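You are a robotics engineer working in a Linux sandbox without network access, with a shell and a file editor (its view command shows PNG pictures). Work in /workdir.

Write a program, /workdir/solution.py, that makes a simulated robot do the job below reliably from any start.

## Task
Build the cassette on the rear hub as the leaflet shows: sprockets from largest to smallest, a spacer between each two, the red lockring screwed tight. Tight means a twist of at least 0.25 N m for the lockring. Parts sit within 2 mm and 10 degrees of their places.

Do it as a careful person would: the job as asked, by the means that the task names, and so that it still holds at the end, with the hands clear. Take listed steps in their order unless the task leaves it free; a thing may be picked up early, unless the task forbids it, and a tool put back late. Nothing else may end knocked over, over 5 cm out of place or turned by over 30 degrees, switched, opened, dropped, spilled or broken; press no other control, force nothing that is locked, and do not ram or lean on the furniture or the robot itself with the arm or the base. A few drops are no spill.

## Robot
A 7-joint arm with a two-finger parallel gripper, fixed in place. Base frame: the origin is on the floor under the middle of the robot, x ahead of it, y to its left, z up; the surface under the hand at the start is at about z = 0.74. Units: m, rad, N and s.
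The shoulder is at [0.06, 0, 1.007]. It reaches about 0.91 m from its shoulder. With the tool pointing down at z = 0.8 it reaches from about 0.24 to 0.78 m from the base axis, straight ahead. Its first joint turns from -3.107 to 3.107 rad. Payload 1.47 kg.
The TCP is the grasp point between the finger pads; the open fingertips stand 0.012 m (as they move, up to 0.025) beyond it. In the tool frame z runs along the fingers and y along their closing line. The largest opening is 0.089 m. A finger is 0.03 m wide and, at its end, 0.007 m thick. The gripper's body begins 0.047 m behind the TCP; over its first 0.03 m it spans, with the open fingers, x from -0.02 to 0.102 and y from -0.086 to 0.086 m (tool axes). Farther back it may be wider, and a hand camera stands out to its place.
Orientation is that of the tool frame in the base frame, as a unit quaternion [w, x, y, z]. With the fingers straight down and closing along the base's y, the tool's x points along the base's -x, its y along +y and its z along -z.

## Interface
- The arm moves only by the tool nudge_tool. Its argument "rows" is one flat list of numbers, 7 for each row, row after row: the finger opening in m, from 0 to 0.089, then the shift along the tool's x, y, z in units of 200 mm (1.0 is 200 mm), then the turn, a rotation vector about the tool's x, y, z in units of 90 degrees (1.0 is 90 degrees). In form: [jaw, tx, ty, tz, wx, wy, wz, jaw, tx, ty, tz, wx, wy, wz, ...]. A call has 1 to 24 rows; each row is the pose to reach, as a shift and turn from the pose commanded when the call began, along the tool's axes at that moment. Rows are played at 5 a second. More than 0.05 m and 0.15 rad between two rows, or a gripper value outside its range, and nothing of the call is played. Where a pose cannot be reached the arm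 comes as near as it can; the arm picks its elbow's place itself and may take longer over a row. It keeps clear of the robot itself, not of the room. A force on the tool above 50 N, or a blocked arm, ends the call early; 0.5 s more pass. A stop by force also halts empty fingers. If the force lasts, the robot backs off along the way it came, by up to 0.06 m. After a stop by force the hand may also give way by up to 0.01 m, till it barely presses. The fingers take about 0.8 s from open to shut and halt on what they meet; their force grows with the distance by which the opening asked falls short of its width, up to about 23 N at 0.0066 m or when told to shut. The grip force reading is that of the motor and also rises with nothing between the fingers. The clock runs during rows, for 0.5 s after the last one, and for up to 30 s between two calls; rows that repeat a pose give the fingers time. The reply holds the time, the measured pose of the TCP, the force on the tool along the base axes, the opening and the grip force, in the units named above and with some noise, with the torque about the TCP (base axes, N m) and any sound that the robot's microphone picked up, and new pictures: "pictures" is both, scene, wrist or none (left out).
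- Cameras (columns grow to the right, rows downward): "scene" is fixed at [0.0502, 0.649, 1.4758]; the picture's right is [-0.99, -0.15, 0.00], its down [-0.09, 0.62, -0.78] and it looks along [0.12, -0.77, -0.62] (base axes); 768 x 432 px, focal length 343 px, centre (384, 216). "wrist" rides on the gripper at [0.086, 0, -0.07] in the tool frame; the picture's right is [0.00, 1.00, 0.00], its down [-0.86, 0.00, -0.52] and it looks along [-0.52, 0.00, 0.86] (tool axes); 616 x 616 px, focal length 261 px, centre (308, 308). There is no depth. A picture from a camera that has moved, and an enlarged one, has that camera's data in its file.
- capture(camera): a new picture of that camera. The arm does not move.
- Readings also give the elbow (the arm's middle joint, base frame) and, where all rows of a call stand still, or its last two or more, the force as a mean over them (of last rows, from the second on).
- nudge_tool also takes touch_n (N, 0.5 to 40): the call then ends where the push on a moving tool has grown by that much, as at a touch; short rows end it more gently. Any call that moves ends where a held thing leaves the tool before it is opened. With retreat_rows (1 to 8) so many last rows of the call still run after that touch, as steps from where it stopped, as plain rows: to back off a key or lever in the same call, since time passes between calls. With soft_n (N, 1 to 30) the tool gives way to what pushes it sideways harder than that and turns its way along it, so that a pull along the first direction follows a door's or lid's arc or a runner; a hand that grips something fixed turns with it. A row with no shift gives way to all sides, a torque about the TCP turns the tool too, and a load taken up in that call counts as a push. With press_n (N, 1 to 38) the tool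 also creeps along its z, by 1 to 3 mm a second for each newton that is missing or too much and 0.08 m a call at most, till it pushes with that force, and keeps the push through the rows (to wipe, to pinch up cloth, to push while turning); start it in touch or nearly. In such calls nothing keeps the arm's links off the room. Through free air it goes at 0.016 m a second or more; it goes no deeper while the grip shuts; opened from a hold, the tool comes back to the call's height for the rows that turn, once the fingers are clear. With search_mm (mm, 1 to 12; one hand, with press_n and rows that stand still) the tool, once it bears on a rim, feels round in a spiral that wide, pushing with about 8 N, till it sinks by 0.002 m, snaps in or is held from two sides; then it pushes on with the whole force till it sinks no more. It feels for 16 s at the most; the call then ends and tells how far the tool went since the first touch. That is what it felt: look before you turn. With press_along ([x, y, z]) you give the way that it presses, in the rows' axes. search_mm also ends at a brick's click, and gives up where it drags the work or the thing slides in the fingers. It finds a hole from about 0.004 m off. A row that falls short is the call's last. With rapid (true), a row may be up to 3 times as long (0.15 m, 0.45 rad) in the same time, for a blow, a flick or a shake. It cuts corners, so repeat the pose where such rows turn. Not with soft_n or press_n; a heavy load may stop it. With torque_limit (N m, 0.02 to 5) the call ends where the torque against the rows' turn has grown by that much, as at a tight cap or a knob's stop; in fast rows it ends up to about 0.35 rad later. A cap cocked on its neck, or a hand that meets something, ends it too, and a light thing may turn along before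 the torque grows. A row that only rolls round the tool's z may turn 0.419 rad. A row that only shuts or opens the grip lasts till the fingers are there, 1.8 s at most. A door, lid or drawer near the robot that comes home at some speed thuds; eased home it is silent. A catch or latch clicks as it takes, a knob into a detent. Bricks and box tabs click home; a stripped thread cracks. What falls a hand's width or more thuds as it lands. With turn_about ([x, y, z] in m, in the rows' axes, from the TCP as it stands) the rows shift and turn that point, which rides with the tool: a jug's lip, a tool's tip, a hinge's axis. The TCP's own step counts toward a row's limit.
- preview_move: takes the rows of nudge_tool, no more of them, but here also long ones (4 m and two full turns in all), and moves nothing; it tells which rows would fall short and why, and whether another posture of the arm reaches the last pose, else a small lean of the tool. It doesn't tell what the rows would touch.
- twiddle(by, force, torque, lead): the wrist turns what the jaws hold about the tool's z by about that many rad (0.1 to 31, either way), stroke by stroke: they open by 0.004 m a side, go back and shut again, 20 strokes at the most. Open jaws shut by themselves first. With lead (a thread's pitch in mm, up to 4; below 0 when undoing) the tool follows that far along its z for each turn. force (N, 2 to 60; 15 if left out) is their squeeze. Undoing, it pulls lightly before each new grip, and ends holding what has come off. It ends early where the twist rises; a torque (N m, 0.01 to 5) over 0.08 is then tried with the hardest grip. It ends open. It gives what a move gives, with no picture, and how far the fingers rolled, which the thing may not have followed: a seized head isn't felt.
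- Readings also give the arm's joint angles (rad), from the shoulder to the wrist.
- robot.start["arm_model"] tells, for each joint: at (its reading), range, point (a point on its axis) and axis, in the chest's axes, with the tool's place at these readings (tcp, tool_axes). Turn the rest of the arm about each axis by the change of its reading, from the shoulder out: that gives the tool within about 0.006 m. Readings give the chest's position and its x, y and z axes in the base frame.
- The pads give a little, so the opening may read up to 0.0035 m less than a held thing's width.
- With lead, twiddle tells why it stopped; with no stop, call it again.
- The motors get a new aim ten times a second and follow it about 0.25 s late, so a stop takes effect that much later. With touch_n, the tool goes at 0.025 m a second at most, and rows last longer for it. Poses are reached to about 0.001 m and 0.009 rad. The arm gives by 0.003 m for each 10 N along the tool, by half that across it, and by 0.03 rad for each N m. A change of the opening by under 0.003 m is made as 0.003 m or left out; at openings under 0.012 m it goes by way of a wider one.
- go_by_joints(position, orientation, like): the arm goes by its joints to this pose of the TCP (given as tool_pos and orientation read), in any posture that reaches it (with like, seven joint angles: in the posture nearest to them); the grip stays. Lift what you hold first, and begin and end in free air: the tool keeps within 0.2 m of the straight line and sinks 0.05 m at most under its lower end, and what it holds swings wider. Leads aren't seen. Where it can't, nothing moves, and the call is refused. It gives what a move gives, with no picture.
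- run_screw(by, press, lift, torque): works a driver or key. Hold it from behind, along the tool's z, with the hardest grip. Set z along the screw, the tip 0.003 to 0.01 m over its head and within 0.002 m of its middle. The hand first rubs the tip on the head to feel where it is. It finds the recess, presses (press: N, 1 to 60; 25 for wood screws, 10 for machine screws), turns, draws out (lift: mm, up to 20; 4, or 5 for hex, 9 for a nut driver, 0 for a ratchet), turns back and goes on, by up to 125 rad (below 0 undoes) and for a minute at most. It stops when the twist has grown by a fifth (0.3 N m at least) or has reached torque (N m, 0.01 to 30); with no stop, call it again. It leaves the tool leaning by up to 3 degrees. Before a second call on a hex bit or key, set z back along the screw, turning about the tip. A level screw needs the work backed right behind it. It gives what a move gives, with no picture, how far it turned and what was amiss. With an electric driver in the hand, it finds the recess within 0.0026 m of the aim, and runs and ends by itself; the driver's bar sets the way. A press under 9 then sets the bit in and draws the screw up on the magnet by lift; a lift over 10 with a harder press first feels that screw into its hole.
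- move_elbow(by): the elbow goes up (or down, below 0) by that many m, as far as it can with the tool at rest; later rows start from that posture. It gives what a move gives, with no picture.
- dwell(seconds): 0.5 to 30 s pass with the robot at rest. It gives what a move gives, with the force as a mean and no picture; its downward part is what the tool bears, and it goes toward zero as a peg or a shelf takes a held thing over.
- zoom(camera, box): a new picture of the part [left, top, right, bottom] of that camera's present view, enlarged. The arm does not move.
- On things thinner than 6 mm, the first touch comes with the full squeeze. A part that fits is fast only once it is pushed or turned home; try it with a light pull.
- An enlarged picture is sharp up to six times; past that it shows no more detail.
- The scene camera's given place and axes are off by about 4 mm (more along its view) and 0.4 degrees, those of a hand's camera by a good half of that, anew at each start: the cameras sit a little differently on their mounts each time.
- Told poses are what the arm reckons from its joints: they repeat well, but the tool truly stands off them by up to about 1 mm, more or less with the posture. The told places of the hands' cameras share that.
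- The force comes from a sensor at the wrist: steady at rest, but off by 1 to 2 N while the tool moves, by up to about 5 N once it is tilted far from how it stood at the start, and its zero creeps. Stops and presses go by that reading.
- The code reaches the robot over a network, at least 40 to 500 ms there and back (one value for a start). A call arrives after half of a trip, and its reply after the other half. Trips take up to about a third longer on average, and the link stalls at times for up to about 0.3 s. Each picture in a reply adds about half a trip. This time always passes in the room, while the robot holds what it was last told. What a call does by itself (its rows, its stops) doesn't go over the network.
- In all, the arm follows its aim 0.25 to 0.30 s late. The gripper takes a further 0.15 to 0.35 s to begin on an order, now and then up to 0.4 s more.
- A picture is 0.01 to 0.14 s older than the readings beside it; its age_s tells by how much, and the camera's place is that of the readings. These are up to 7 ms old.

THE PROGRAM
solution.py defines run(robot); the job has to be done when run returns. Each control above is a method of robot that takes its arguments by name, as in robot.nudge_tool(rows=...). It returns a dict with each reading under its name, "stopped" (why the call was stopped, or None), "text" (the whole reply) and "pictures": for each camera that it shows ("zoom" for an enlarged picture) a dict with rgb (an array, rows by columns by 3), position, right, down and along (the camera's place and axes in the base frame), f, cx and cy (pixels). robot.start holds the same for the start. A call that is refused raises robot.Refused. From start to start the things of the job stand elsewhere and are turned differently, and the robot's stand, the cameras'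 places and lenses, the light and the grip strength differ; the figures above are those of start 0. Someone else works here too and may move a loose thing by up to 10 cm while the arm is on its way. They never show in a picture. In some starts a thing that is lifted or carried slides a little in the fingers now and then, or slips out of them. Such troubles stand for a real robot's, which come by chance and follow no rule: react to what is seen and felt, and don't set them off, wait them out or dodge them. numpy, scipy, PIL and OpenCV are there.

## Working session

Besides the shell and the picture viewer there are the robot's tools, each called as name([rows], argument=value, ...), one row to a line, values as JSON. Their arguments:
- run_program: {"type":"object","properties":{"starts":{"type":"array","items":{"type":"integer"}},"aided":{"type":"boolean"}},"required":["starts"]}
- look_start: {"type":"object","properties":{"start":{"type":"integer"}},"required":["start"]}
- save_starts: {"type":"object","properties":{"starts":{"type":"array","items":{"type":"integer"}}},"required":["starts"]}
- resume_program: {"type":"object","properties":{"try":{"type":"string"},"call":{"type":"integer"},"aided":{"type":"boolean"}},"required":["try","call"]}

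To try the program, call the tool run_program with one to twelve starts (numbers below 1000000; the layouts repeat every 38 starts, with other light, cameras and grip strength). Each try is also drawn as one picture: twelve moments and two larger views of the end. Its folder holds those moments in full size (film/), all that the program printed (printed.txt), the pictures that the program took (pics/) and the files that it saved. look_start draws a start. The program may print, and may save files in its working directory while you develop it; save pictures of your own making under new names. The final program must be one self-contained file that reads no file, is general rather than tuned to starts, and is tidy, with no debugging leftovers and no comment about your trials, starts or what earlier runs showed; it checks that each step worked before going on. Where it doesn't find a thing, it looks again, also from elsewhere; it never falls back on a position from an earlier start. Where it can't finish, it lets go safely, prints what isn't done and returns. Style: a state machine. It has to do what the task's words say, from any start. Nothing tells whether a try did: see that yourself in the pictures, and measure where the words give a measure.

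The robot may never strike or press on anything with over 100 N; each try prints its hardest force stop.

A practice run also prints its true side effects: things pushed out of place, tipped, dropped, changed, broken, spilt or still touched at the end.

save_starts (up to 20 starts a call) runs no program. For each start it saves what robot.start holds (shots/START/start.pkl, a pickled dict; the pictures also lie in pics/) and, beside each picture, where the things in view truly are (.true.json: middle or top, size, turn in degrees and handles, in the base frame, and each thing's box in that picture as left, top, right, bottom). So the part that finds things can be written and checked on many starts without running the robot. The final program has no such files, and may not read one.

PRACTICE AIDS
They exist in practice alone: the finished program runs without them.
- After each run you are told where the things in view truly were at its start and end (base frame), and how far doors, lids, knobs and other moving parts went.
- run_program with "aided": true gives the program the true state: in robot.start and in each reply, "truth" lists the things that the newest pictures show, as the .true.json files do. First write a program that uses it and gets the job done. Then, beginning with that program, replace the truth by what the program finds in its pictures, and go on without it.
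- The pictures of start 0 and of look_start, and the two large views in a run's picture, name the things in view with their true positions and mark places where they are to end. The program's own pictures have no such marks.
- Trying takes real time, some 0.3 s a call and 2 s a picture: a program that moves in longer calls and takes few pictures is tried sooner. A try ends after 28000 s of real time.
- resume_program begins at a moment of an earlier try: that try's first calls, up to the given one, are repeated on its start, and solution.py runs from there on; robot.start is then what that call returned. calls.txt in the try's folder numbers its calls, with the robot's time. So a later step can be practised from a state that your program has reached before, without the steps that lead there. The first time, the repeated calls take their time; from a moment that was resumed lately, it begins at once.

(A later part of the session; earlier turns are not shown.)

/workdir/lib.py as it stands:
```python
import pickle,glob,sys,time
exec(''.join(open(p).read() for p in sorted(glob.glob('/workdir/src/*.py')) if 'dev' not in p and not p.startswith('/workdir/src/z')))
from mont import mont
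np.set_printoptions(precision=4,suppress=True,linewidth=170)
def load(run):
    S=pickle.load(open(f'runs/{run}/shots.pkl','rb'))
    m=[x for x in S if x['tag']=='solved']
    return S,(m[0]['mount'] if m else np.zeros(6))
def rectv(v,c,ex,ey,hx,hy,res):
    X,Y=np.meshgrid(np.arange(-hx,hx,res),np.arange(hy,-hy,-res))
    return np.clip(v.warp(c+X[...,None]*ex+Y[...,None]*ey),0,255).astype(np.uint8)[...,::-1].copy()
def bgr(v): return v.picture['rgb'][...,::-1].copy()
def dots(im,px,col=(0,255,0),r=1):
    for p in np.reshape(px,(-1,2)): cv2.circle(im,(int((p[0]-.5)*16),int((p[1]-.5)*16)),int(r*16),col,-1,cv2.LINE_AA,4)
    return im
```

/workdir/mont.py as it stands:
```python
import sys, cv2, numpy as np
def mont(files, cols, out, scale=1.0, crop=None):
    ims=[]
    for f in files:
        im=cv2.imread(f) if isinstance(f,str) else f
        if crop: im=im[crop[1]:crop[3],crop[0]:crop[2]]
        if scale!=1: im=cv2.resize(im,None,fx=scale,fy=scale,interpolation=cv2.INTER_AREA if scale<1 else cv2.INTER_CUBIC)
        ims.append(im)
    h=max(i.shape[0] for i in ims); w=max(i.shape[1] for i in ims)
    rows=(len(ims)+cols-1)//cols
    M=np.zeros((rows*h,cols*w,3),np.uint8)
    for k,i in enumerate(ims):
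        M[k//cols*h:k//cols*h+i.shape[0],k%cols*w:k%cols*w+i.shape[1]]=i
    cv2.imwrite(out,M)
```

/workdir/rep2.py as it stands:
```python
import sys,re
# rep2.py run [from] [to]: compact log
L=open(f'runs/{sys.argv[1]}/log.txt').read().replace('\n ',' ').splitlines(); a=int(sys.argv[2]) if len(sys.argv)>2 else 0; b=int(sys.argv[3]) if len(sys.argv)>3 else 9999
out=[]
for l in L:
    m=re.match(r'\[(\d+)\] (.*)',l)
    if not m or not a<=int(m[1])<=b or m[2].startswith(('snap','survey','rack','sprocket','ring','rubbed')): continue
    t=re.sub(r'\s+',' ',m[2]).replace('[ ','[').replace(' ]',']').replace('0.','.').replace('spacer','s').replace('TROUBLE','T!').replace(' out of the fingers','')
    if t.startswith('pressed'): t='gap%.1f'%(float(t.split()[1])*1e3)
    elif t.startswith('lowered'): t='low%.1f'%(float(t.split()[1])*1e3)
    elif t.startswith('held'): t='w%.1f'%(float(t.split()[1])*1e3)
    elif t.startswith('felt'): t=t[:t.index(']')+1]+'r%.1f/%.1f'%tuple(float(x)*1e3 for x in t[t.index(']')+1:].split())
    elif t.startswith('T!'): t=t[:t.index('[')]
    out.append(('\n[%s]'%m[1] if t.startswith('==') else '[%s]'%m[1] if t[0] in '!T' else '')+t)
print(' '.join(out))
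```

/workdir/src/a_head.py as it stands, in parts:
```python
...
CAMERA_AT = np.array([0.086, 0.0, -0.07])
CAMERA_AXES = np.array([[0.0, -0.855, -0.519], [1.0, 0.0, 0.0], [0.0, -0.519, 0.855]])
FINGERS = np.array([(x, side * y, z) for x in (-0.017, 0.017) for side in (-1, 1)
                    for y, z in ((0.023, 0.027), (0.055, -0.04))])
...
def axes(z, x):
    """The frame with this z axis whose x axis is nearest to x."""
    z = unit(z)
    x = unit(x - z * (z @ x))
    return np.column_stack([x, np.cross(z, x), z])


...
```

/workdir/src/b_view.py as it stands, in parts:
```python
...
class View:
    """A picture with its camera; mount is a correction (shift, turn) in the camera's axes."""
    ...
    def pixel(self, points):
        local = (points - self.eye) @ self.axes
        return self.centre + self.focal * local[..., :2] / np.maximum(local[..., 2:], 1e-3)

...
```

run_program(starts=[150,151,152,153,154,155,156,157,158,159,160,161])

```text
start 150: the program ran to its end; ended at 1085 s after 448 calls; force stops 0; side effects: none; picture: runs/053_start150/film.png
truly, at the start (base frame, m): twenty-eight tooth sprocket middle [0.618, -0.032, 0.806], turned -79.0 degrees; sprocket spacer middle [0.505, -0.288, 0.759], turned -113.0 degrees; twenty-four tooth sprocket middle [0.594, 0.091, 0.798], turned -79.0 degrees; sprocket spacer middle [0.475, -0.357, 0.759], turned -113.0 degrees; twenty-one tooth sprocket middle [0.545, 0.081, 0.793], turned -79.0 degrees; sprocket spacer middle [0.446, -0.426, 0.759], turned -113.0 degrees; eighteen tooth sprocket middle [0.57, -0.041, 0.787], turned -79.0 degrees; sprocket spacer middle [0.575, -0.318, 0.759], turned -113.0 degrees; sixteen tooth sprocket middle [0.523, -0.051, 0.783],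 turned -79.0 degrees; sprocket spacer middle [0.545, -0.387, 0.759], turned -113.0 degrees; fourteen tooth sprocket middle [0.498, 0.072, 0.779], turned -79.0 degrees; lockring middle [0.516, -0.456, 0.761], turned -113.0 degrees; sprocket rack middle [0.56, 0.018, 0.751], turned -79.0 degrees
truly, at the end (base frame, m): twenty-eight tooth sprocket middle [0.61, -0.2, 0.859], turned 110.0 degrees; twenty-four tooth sprocket middle [0.61, -0.2, 0.864], turned 110.0 degrees; twenty-one tooth sprocket middle [0.61, -0.2, 0.87], turned 110.0 degrees; eighteen tooth sprocket middle [0.61, -0.2, 0.875], turned 109.0 degrees; sixteen tooth sprocket middle [0.61, -0.2, 0.881], turned 110.0 degrees; fourteen tooth sprocket middle [0.61, -0.2, 0.886], turned 106.0 degrees; lockring middle [0.61, -0.2, 0.892], turned -1.0 degrees; leaflet middle [0.824, -0.189, 0.873], turned -89.0 degrees; spacer board middle [0.511, -0.372, 0.748], turned -113.0 degrees; sprocket rack middle [0.56, 0.018, 0.751], turned -79.0 degrees
The cassette is built and its lockring is tight.

start 151: the program ran to its end; ended at 1077 s after 450 calls; force stops 0; side effects: none; picture: runs/053_start151/film.png
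truly, at the start (base frame, m): twenty-eight tooth sprocket middle [0.612, 0.209, 0.806], turned -83.0 degrees; sprocket spacer middle [0.471, -0.081, 0.759], turned -112.0 degrees; twenty-four tooth sprocket middle [0.596, 0.333, 0.798], turned -83.0 degrees; sprocket spacer middle [0.442, -0.15, 0.759], turned -112.0 degrees; twenty-one tooth sprocket middle [0.547, 0.326, 0.793], turned -83.0 degrees; sprocket spacer middle [0.414, -0.22, 0.759], turned -112.0 degrees; eighteen tooth sprocket middle [0.563, 0.202, 0.787], turned -83.0 degrees; sprocket spacer middle [0.541, -0.11, 0.759], turned -112.0 degrees; sixteen tooth sprocket middle [0.515, 0.196, 0.783], turned -83.0 degrees; sprocket spacer middle [0.513, -0.179, 0.759], turned -112.0 degrees; fourteen tooth sprocket middle [0.499, 0.32, 0.779], turned -83.0 degrees; lockring middle [0.485, -0.248, 0.761], turned -112.0 degrees
truly, at the end (base frame, m): twenty-eight tooth sprocket middle [0.61, 0.0, 0.859], turned 150.0 degrees; twenty-four tooth sprocket middle [0.61, 0.0, 0.864], turned 151.0 degrees; twenty-one tooth sprocket middle [0.61, 0.0, 0.87], turned 151.0 degrees; eighteen tooth sprocket middle [0.61, 0.0, 0.875], turned 151.0 degrees; sixteen tooth sprocket middle [0.61, 0.0, 0.881], turned 149.0 degrees; fourteen tooth sprocket middle [0.61, 0.0, 0.886], turned 147.0 degrees; lockring middle [0.61, 0.0, 0.892], turned -5.0 degrees; leaflet middle [0.874, 0.08, 0.873], turned -108.0 degrees; spacer board middle [0.478, -0.165, 0.748], turned -112.0 degrees; sprocket rack middle [0.556, 0.262, 0.751], turned -83.0 degrees
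The cassette is built and its lockring is tight.

start 152: the program ran to its end; ended at 1096 s after 438 calls; force stops 0; side effects: none; picture: runs/053_start152/film.png
truly, at the start (base frame, m): twenty-eight tooth sprocket middle [0.709, 0.019, 0.806], turned -72.0 degrees; sprocket spacer middle [0.586, -0.303, 0.759], turned -125.0 degrees; twenty-four tooth sprocket middle [0.67, 0.138, 0.798], turned -72.0 degrees; sprocket spacer middle [0.543, -0.365, 0.759], turned -125.0 degrees; twenty-one tooth sprocket middle [0.623, 0.122, 0.793], turned -72.0 degrees; sprocket spacer middle [0.499, -0.426, 0.759], turned -125.0 degrees; eighteen tooth sprocket middle [0.663, 0.003, 0.787], turned -72.0 degrees; sprocket spacer middle [0.648, -0.347, 0.759], turned -125.0 degrees; sixteen tooth sprocket middle [0.617, -0.012, 0.783], turned -71.0 degrees; sprocket spacer middle [0.605, -0.409, 0.759], turned -125.0 degrees; fourteen tooth sprocket middle [0.577, 0.107, 0.779], turned -71.0 degrees; lockring middle [0.561, -0.47, 0.761], turned -125.0 degrees; sprocket rack middle [0.645, 0.061, 0.751], turned -71.0 degrees
truly, at the end (base frame, m): twenty-eight tooth sprocket middle [0.66, -0.199, 0.859], turned 150.0 degrees; twenty-four tooth sprocket middle [0.66, -0.2, 0.864], turned 150.0 degrees; twenty-one tooth sprocket middle [0.66, -0.2, 0.87], turned 150.0 degrees; eighteen tooth sprocket middle [0.66, -0.2, 0.875], turned 150.0 degrees; sixteen tooth sprocket middle [0.66, -0.2, 0.881], turned 149.0 degrees; fourteen tooth sprocket middle [0.66, -0.2, 0.886], turned 148.0 degrees; lockring middle [0.66, -0.2, 0.892], turned -23.0 degrees; leaflet middle [0.877, -0.244, 0.873], turned -93.0 degrees; spacer board middle [0.574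, -0.387, 0.748], turned -125.0 degrees; sprocket rack middle [0.646, 0.061, 0.751], turned -71.0 degrees
The cassette is built and its lockring is tight.

start 153: the program ran to its end; ended at 1037 s after 434 calls; force stops 0; side effects: none; picture: runs/053_start153/film.png
truly, at the start (base frame, m): twenty-eight tooth sprocket middle [0.618, 0.169, 0.806], turned -77.0 degrees; sprocket spacer middle [0.538, -0.15, 0.759], turned -113.0 degrees; twenty-four tooth sprocket middle [0.589, 0.291, 0.798], turned -77.0 degrees; sprocket spacer middle [0.508, -0.219, 0.759], turned -113.0 degrees; twenty-one tooth sprocket middle [0.541, 0.279, 0.793], turned -77.0 degrees; sprocket spacer middle [0.478, -0.288, 0.759], turned -113.0 degrees; eighteen tooth sprocket middle [0.57, 0.158, 0.787], turned -77.0 degrees; sprocket spacer middle [0.608, -0.18, 0.759], turned -113.0 degrees; sixteen tooth sprocket middle [0.523, 0.147, 0.783], turned -77.0 degrees; sprocket spacer middle [0.578, -0.249, 0.759], turned -113.0 degrees; fourteen tooth sprocket middle [0.494, 0.268, 0.779], turned -77.0 degrees; lockring middle [0.548, -0.318, 0.761], turned -113.0 degrees; sprocket rack middle [0.558, 0.217, 0.751], turned -77.0 degrees
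truly, at the end (base frame, m): twenty-eight tooth sprocket middle [0.61, -0.05, 0.859], turned 150.0 degrees; twenty-four tooth sprocket middle [0.61, -0.049, 0.864], turned 150.0 degrees; twenty-one tooth sprocket middle [0.61, -0.05, 0.87], turned 150.0 degrees; eighteen tooth sprocket middle [0.61, -0.05, 0.875], turned 149.0 degrees; sixteen tooth sprocket middle [0.61, -0.05, 0.881], turned 151.0 degrees; fourteen tooth sprocket middle [0.61, -0.05, 0.886], turned 150.0 degrees; lockring middle [0.61, -0.05, 0.892], turned -8.0 degrees; leaflet middle [0.849, -0.055, 0.873], turned -74.0 degrees; spacer board middle [0.543, -0.234, 0.748], turned -113.0 degrees; sprocket rack middle [0.558, 0.217, 0.751], turned -77.0 degrees
The cassette is built and its lockring is tight.

start 154: the program ran to its end; ended at 1252 s after 437 calls; force stops 0; side effects: none; picture: runs/053_start154/film.png
truly, at the start (base frame, m): twenty-eight tooth sprocket middle [0.721, 0.147, 0.806], turned -76.0 degrees; sprocket spacer middle [0.599, -0.173, 0.759], turned -114.0 degrees; twenty-four tooth sprocket middle [0.69, 0.268, 0.798], turned -76.0 degrees; sprocket spacer middle [0.568, -0.241, 0.759], turned -114.0 degrees; twenty-one tooth sprocket middle [0.642, 0.256, 0.793], turned -76.0 degrees; sprocket spacer middle [0.538, -0.309, 0.759], turned -114.0 degrees; eighteen tooth sprocket middle [0.673, 0.135, 0.787], turned -76.0 degrees; sprocket spacer middle [0.669, -0.204, 0.759], turned -114.0 degrees; sixteen tooth sprocket middle [0.626, 0.123, 0.783], turned -76.0 degrees; sprocket spacer middle [0.638, -0.272, 0.759], turned -114.0 degrees; fourteen tooth sprocket middle [0.595, 0.244, 0.779], turned -76.0 degrees; lockring middle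 [0.607, -0.341, 0.761], turned -114.0 degrees
truly, at the end (base frame, m): twenty-eight tooth sprocket middle [0.71, -0.05, 0.859], turned 150.0 degrees; twenty-four tooth sprocket middle [0.71, -0.049, 0.864], turned 148.0 degrees; twenty-one tooth sprocket middle [0.71, -0.049, 0.87], turned 150.0 degrees; eighteen tooth sprocket middle [0.71, -0.049, 0.875], turned 149.0 degrees; sixteen tooth sprocket middle [0.71, -0.05, 0.881], turned 150.0 degrees; fourteen tooth sprocket middle [0.71, -0.05, 0.886], turned 150.0 degrees; lockring middle [0.71, -0.05, 0.892], turned -8.0 degrees; leaflet middle [0.888, 0.09, 0.873], turned -89.0 degrees; spacer board middle [0.603, -0.257, 0.748], turned -114.0 degrees; sprocket rack middle [0.66, 0.193, 0.751], turned -76.0 degrees
The cassette is built and its lockring is tight.

start 155: the program ran to its end; ended at 996 s after 435 calls; force stops 0; side effects: none; picture: runs/053_start155/film.png
truly, at the start (base frame, m): twenty-eight tooth sprocket middle [0.625, 0.113, 0.806], turned -84.0 degrees; sprocket spacer middle [0.557, -0.289, 0.759], turned -86.0 degrees; twenty-four tooth sprocket middle [0.611, 0.238, 0.798], turned -84.0 degrees; sprocket spacer middle [0.563, -0.364, 0.759], turned -86.0 degrees; twenty-one tooth sprocket middle [0.561, 0.232, 0.793], turned -84.0 degrees; sprocket spacer middle [0.569, -0.438, 0.759], turned -86.0 degrees; eighteen tooth sprocket middle [0.576, 0.108, 0.787], turned -84.0 degrees; sprocket spacer middle [0.633, -0.283, 0.759], turned -86.0 degrees; sixteen tooth sprocket middle [0.528, 0.102, 0.783], turned -83.0 degrees; sprocket spacer middle [0.639, -0.358, 0.759], turned -86.0 degrees; fourteen tooth sprocket middle [0.514, 0.226, 0.779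], turned -83.0 degrees; lockring middle [0.645, -0.433, 0.761], turned -86.0 degrees; sprocket rack middle [0.571, 0.167, 0.751], turned -83.0 degrees
truly, at the end (base frame, m): twenty-eight tooth sprocket middle [0.61, -0.099, 0.859], turned 150.0 degrees; twenty-four tooth sprocket middle [0.61, -0.1, 0.864], turned 150.0 degrees; twenty-one tooth sprocket middle [0.61, -0.1, 0.87], turned 150.0 degrees; eighteen tooth sprocket middle [0.61, -0.099, 0.875], turned 150.0 degrees; sixteen tooth sprocket middle [0.61, -0.1, 0.881], turned 149.0 degrees; fourteen tooth sprocket middle [0.61, -0.1, 0.886], turned 147.0 degrees; lockring middle [0.61, -0.1, 0.892], turned -16.0 degrees; leaflet middle [0.851, -0.062, 0.873], turned -99.0 degrees; spacer board middle [0.601, -0.361, 0.748], turned -86.0 degrees; sprocket rack middle [0.569, 0.167, 0.751], turned -83.0 degrees
The cassette is built and its lockring is tight.

start 156: the program ran to its end; ended at 1215 s after 495 calls; force stops 0; side effects: none; picture: runs/053_start156/film.png
truly, at the start (base frame, m): twenty-eight tooth sprocket middle [0.725, -0.084, 0.806], turned -109.0 degrees; sprocket spacer middle [0.485, -0.336, 0.759], turned -61.0 degrees; twenty-four tooth sprocket middle [0.766, 0.034, 0.798], turned -109.0 degrees; sprocket spacer middle [0.521, -0.402, 0.759], turned -61.0 degrees; twenty-one tooth sprocket middle [0.719, 0.051, 0.793], turned -109.0 degrees; sprocket spacer middle [0.557, -0.468, 0.759], turned -61.0 degrees; eighteen tooth sprocket middle [0.679, -0.068, 0.787], turned -109.0 degrees; sprocket spacer middle [0.551, -0.3, 0.759], turned -61.0 degrees; sixteen tooth sprocket middle [0.633, -0.052, 0.783], turned -109.0 degrees; sprocket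 spacer middle [0.587, -0.365, 0.759], turned -61.0 degrees; fourteen tooth sprocket middle [0.674, 0.066, 0.779], turned -109.0 degrees; lockring middle [0.624, -0.431, 0.761], turned -61.0 degrees
truly, at the end (base frame, m): twenty-eight tooth sprocket middle [0.66, -0.25, 0.859], turned 109.0 degrees; twenty-four tooth sprocket middle [0.66, -0.25, 0.864], turned 110.0 degrees; twenty-one tooth sprocket middle [0.66, -0.25, 0.87], turned 110.0 degrees; eighteen tooth sprocket middle [0.66, -0.25, 0.875], turned 110.0 degrees; sixteen tooth sprocket middle [0.66, -0.25, 0.881], turned 110.0 degrees; fourteen tooth sprocket middle [0.66, -0.25, 0.886], turned 108.0 degrees; lockring middle [0.66, -0.25, 0.892], turned -39.0 degrees; spacer board middle [0.558, -0.388, 0.748], turned -62.0 degrees; leaflet middle [0.949, -0.308, 0.873], turned -98.0 degrees; sprocket rack middle [0.7, -0.011, 0.751], turned -109.0 degrees
14-tooth sprocket: it slipped out of the fingers
The cassette is built and its lockring is tight.

start 157: the program ran to its end; ended at 1122 s after 455 calls; force stops 0; side effects: none; picture: runs/053_start157/film.png
truly, at the start (base frame, m): twenty-eight tooth sprocket middle [0.698, 0.076, 0.806], turned -89.0 degrees; sprocket spacer middle [0.597, -0.167, 0.759], turned -93.0 degrees; twenty-four tooth sprocket middle [0.695, 0.201, 0.798], turned -89.0 degrees; sprocket spacer middle [0.593, -0.242, 0.759], turned -93.0 degrees; twenty-one tooth sprocket middle [0.645, 0.199, 0.793], turned -89.0 degrees; sprocket spacer middle [0.59, -0.317, 0.759], turned -93.0 degrees; eighteen tooth sprocket middle [0.649, 0.074, 0.787], turned -89.0 degrees; sprocket spacer middle [0.673, -0.171, 0.759], turned -93.0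 degrees; sixteen tooth sprocket middle [0.601, 0.073, 0.783], turned -88.0 degrees; sprocket spacer middle [0.669, -0.246, 0.759], turned -93.0 degrees; fourteen tooth sprocket middle [0.597, 0.198, 0.779], turned -88.0 degrees; lockring middle [0.666, -0.321, 0.761], turned -93.0 degrees
truly, at the end (base frame, m): twenty-eight tooth sprocket middle [0.71, -0.05, 0.859], turned 150.0 degrees; twenty-four tooth sprocket middle [0.71, -0.05, 0.864], turned 150.0 degrees; twenty-one tooth sprocket middle [0.71, -0.05, 0.87], turned 150.0 degrees; eighteen tooth sprocket middle [0.71, -0.05, 0.875], turned 148.0 degrees; sixteen tooth sprocket middle [0.71, -0.05, 0.881], turned 149.0 degrees; fourteen tooth sprocket middle [0.71, -0.05, 0.886], turned 148.0 degrees; lockring middle [0.71, -0.05, 0.892], turned 17.0 degrees; leaflet middle [0.948, 0.032, 0.873], turned -86.0 degrees; sprocket rack middle [0.646, 0.134, 0.751], turned -88.0 degrees; spacer board middle [0.631, -0.244, 0.748], turned -93.0 degrees
21-tooth sprocket: it slipped out of the fingers
The cassette is built and its lockring is tight.

start 158: the program ran to its end; ended at 1030 s after 431 calls; force stops 0; side effects: none; picture: runs/053_start158/film.png
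truly, at the start (base frame, m): twenty-eight tooth sprocket middle [0.65, 0.066, 0.806], turned -81.0 degrees; sprocket spacer middle [0.435, -0.301, 0.759], turned -65.0 degrees; twenty-four tooth sprocket middle [0.631, 0.189, 0.798], turned -81.0 degrees; sprocket spacer middle [0.466, -0.369, 0.759], turned -65.0 degrees; twenty-one tooth sprocket middle [0.582, 0.181, 0.793], turned -81.0 degrees; sprocket spacer middle [0.498, -0.437, 0.759], turned -65.0 degrees; eighteen tooth sprocket middle [0.602, 0.058, 0.787], turned -81.0 degrees; sprocket spacer middle [0.503, -0.268, 0.759], turned -65.0 degrees; sixteen tooth sprocket middle [0.554, 0.05, 0.783], turned -81.0 degrees; sprocket spacer middle [0.535, -0.336, 0.759], turned -65.0 degrees; fourteen tooth sprocket middle [0.534, 0.174, 0.779], turned -81.0 degrees; lockring middle [0.567, -0.404, 0.761], turned -65.0 degrees; spacer board middle [0.501, -0.352, 0.748], turned -65.0 degrees
truly, at the end (base frame, m): twenty-eight tooth sprocket middle [0.61, -0.15, 0.859], turned 150.0 degrees; twenty-four tooth sprocket middle [0.61, -0.15, 0.864], turned 150.0 degrees; twenty-one tooth sprocket middle [0.61, -0.15, 0.87], turned 151.0 degrees; eighteen tooth sprocket middle [0.61, -0.15, 0.875], turned 149.0 degrees; sixteen tooth sprocket middle [0.61, -0.15, 0.881], turned 150.0 degrees; fourteen tooth sprocket middle [0.61, -0.15, 0.886], turned 151.0 degrees; lockring middle [0.61, -0.15, 0.892], turned -3.0 degrees; leaflet middle [0.847, -0.035, 0.873], turned -104.0 degrees; spacer board middle [0.501, -0.352, 0.748], turned -65.0 degrees; sprocket rack middle [0.592, 0.117, 0.751], turned -81.0 degrees
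The cassette is built and its lockring is tight.

start 159: the program ran to its end; ended at 1699 s after 899 calls; force stops 0; side effects: none; picture: runs/053_start159/film.png
truly, at the start (base frame, m): twenty-eight tooth sprocket middle [0.559, 0.444, 0.806], turned -86.0 degrees; sprocket spacer middle [0.548, 0.113, 0.759], turned -98.0 degrees; twenty-four tooth sprocket middle [0.548, 0.568, 0.798], turned -86.0 degrees; sprocket spacer middle [0.537, 0.039, 0.759], turned -98.0 degrees; twenty-one tooth sprocket middle [0.499, 0.564, 0.793], turned -86.0 degrees; sprocket spacer middle [0.527, -0.035, 0.759], turned -98.0 degrees; eighteen tooth sprocket middle [0.51, 0.44, 0.787], turned -86.0 degrees; sprocket spacer middle [0.623, 0.102, 0.759], turned -98.0 degrees; sixteen tooth sprocket middle [0.462, 0.436, 0.783], turned -85.0 degrees; sprocket spacer middle [0.613, 0.028, 0.759], turned -98.0 degrees; fourteen tooth sprocket middle [0.451, 0.56, 0.779], turned -85.0 degrees; lockring middle [0.602, -0.046, 0.761], turned -98.0 degrees; spacer board middle [0.575, 0.033, 0.748], turned -98.0 degrees
truly, at the end (base frame, m): twenty-eight tooth sprocket middle [0.61, 0.3, 0.859], turned -169.0 degrees; sprocket spacer middle [0.548, 0.113, 0.759], turned -98.0 degrees; twenty-four tooth sprocket middle [0.61, 0.3, 0.864], turned -169.0 degrees; sprocket spacer middle [0.61, 0.3, 0.873], turned 92.0 degrees; twenty-one tooth sprocket middle [0.61, 0.3, 0.87], turned -89.0 degrees; eighteen tooth sprocket middle [0.382, -0.106, 0.741], turned -163.0 degrees; sprocket spacer middle [0.623, 0.102, 0.759], turned -98.0 degrees; sixteen tooth sprocket middle [0.461, 0.436, 0.783], turned -85.0 degrees; fourteen tooth sprocket middle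 [0.451, 0.56, 0.779], turned -85.0 degrees; lockring middle [0.602, -0.046, 0.761], turned -98.0 degrees; spacer board middle [0.575, 0.033, 0.748], turned -98.0 degrees
21-tooth sprocket: it slipped out of the fingers
18-tooth sprocket: it slipped out of the fingers
18-tooth sprocket: it slipped out of the fingers
18-tooth sprocket: it is not in sight
18-tooth sprocket: it is not in sight
18-tooth sprocket: it is not in sight
18-tooth sprocket: it is not in sight
18-tooth sprocket: it is not in sight
18-tooth sprocket: it is not in sight
18-tooth sprocket: it is not in sight
18-tooth sprocket: it is not in sight
18-tooth sprocket: it is not in sight
18-tooth sprocket: it is not in sight
18-tooth sprocket: it is not in sight
Not done: 18-tooth sprocket, spacer, 16-tooth sprocket, spacer, 14-tooth sprocket, lockring.

start 160: the program ran to its end; ended at 1109 s after 469 calls; force stops 0; side effects: none; picture: runs/053_start160/film.png
truly, at the start (base frame, m): twenty-eight tooth sprocket middle [0.522, -0.105, 0.806], turned -120.0 degrees; sprocket spacer middle [0.578, -0.306, 0.759], turned -116.0 degrees; twenty-four tooth sprocket middle [0.584, 0.004, 0.798], turned -120.0 degrees; sprocket spacer middle [0.545, -0.374, 0.759], turned -116.0 degrees; twenty-one tooth sprocket middle [0.541, 0.028, 0.793], turned -120.0 degrees; sprocket spacer middle [0.513, -0.442, 0.759], turned -116.0 degrees; eighteen tooth sprocket middle [0.48, -0.081, 0.787], turned -120.0 degrees; sprocket spacer middle [0.646, -0.339, 0.759], turned -116.0 degrees; sixteen tooth sprocket middle [0.437, -0.057, 0.783], turned -119.0 degrees; sprocket spacer middle [0.614, -0.407, 0.759], turned -116.0 degrees; fourteen tooth sprocket middle [0.499, 0.052,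 0.779], turned -119.0 degrees; lockring middle [0.582, -0.475, 0.761], turned -116.0 degrees
truly, at the end (base frame, m): twenty-eight tooth sprocket middle [0.61, -0.15, 0.859], turned 150.0 degrees; twenty-four tooth sprocket middle [0.61, -0.15, 0.864], turned 150.0 degrees; twenty-one tooth sprocket middle [0.61, -0.15, 0.87], turned 150.0 degrees; eighteen tooth sprocket middle [0.61, -0.15, 0.875], turned 151.0 degrees; sixteen tooth sprocket middle [0.61, -0.15, 0.881], turned 150.0 degrees; fourteen tooth sprocket middle [0.61, -0.15, 0.886], turned 149.0 degrees; lockring middle [0.61, -0.15, 0.892], turned 11.0 degrees; sprocket rack middle [0.511, -0.029, 0.751], turned -119.0 degrees; leaflet middle [0.852, -0.196, 0.873], turned -81.0 degrees; spacer board middle [0.58, -0.391, 0.748], turned -116.0 degrees
spacer: it has shifted in the fingers
The cassette is built and its lockring is tight.

start 161: the program ran to its end; ended at 1073 s after 435 calls; force stops 0; side effects: none; picture: runs/053_start161/film.png
truly, at the start (base frame, m): twenty-eight tooth sprocket middle [0.684, 0.103, 0.806], turned -58.0 degrees; sprocket spacer middle [0.535, -0.237, 0.759], turned -102.0 degrees; twenty-four tooth sprocket middle [0.618, 0.209, 0.798], turned -58.0 degrees; sprocket spacer middle [0.52, -0.311, 0.759], turned -102.0 degrees; twenty-one tooth sprocket middle [0.576, 0.183, 0.793], turned -58.0 degrees; sprocket spacer middle [0.505, -0.384, 0.759], turned -102.0 degrees; eighteen tooth sprocket middle [0.643, 0.077, 0.787], turned -58.0 degrees; sprocket spacer middle [0.61, -0.253, 0.759], turned -102.0 degrees; sixteen tooth sprocket middle [0.602, 0.051, 0.783], turned -58.0 degrees; sprocket spacer middle [0.594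, -0.326, 0.759], turned -102.0 degrees; fourteen tooth sprocket middle [0.535, 0.157, 0.779], turned -58.0 degrees; lockring middle [0.58, -0.4, 0.761], turned -102.0 degrees; spacer board middle [0.557, -0.318, 0.748], turned -102.0 degrees
truly, at the end (base frame, m): twenty-eight tooth sprocket middle [0.66, -0.1, 0.859], turned 148.0 degrees; twenty-four tooth sprocket middle [0.66, -0.1, 0.864], turned 150.0 degrees; twenty-one tooth sprocket middle [0.66, -0.1, 0.87], turned 149.0 degrees; eighteen tooth sprocket middle [0.66, -0.1, 0.875], turned 149.0 degrees; sixteen tooth sprocket middle [0.66, -0.1, 0.881], turned 149.0 degrees; fourteen tooth sprocket middle [0.66, -0.1, 0.886], turned 150.0 degrees; lockring middle [0.66, -0.1, 0.892], turned 2.0 degrees; leaflet middle [0.913, -0.123, 0.873], turned -105.0 degrees; sprocket rack middle [0.612, 0.129, 0.751], turned -58.0 degrees; spacer board middle [0.557, -0.318, 0.748], turned -102.0 degrees
The cassette is built and its lockring is tight.
```

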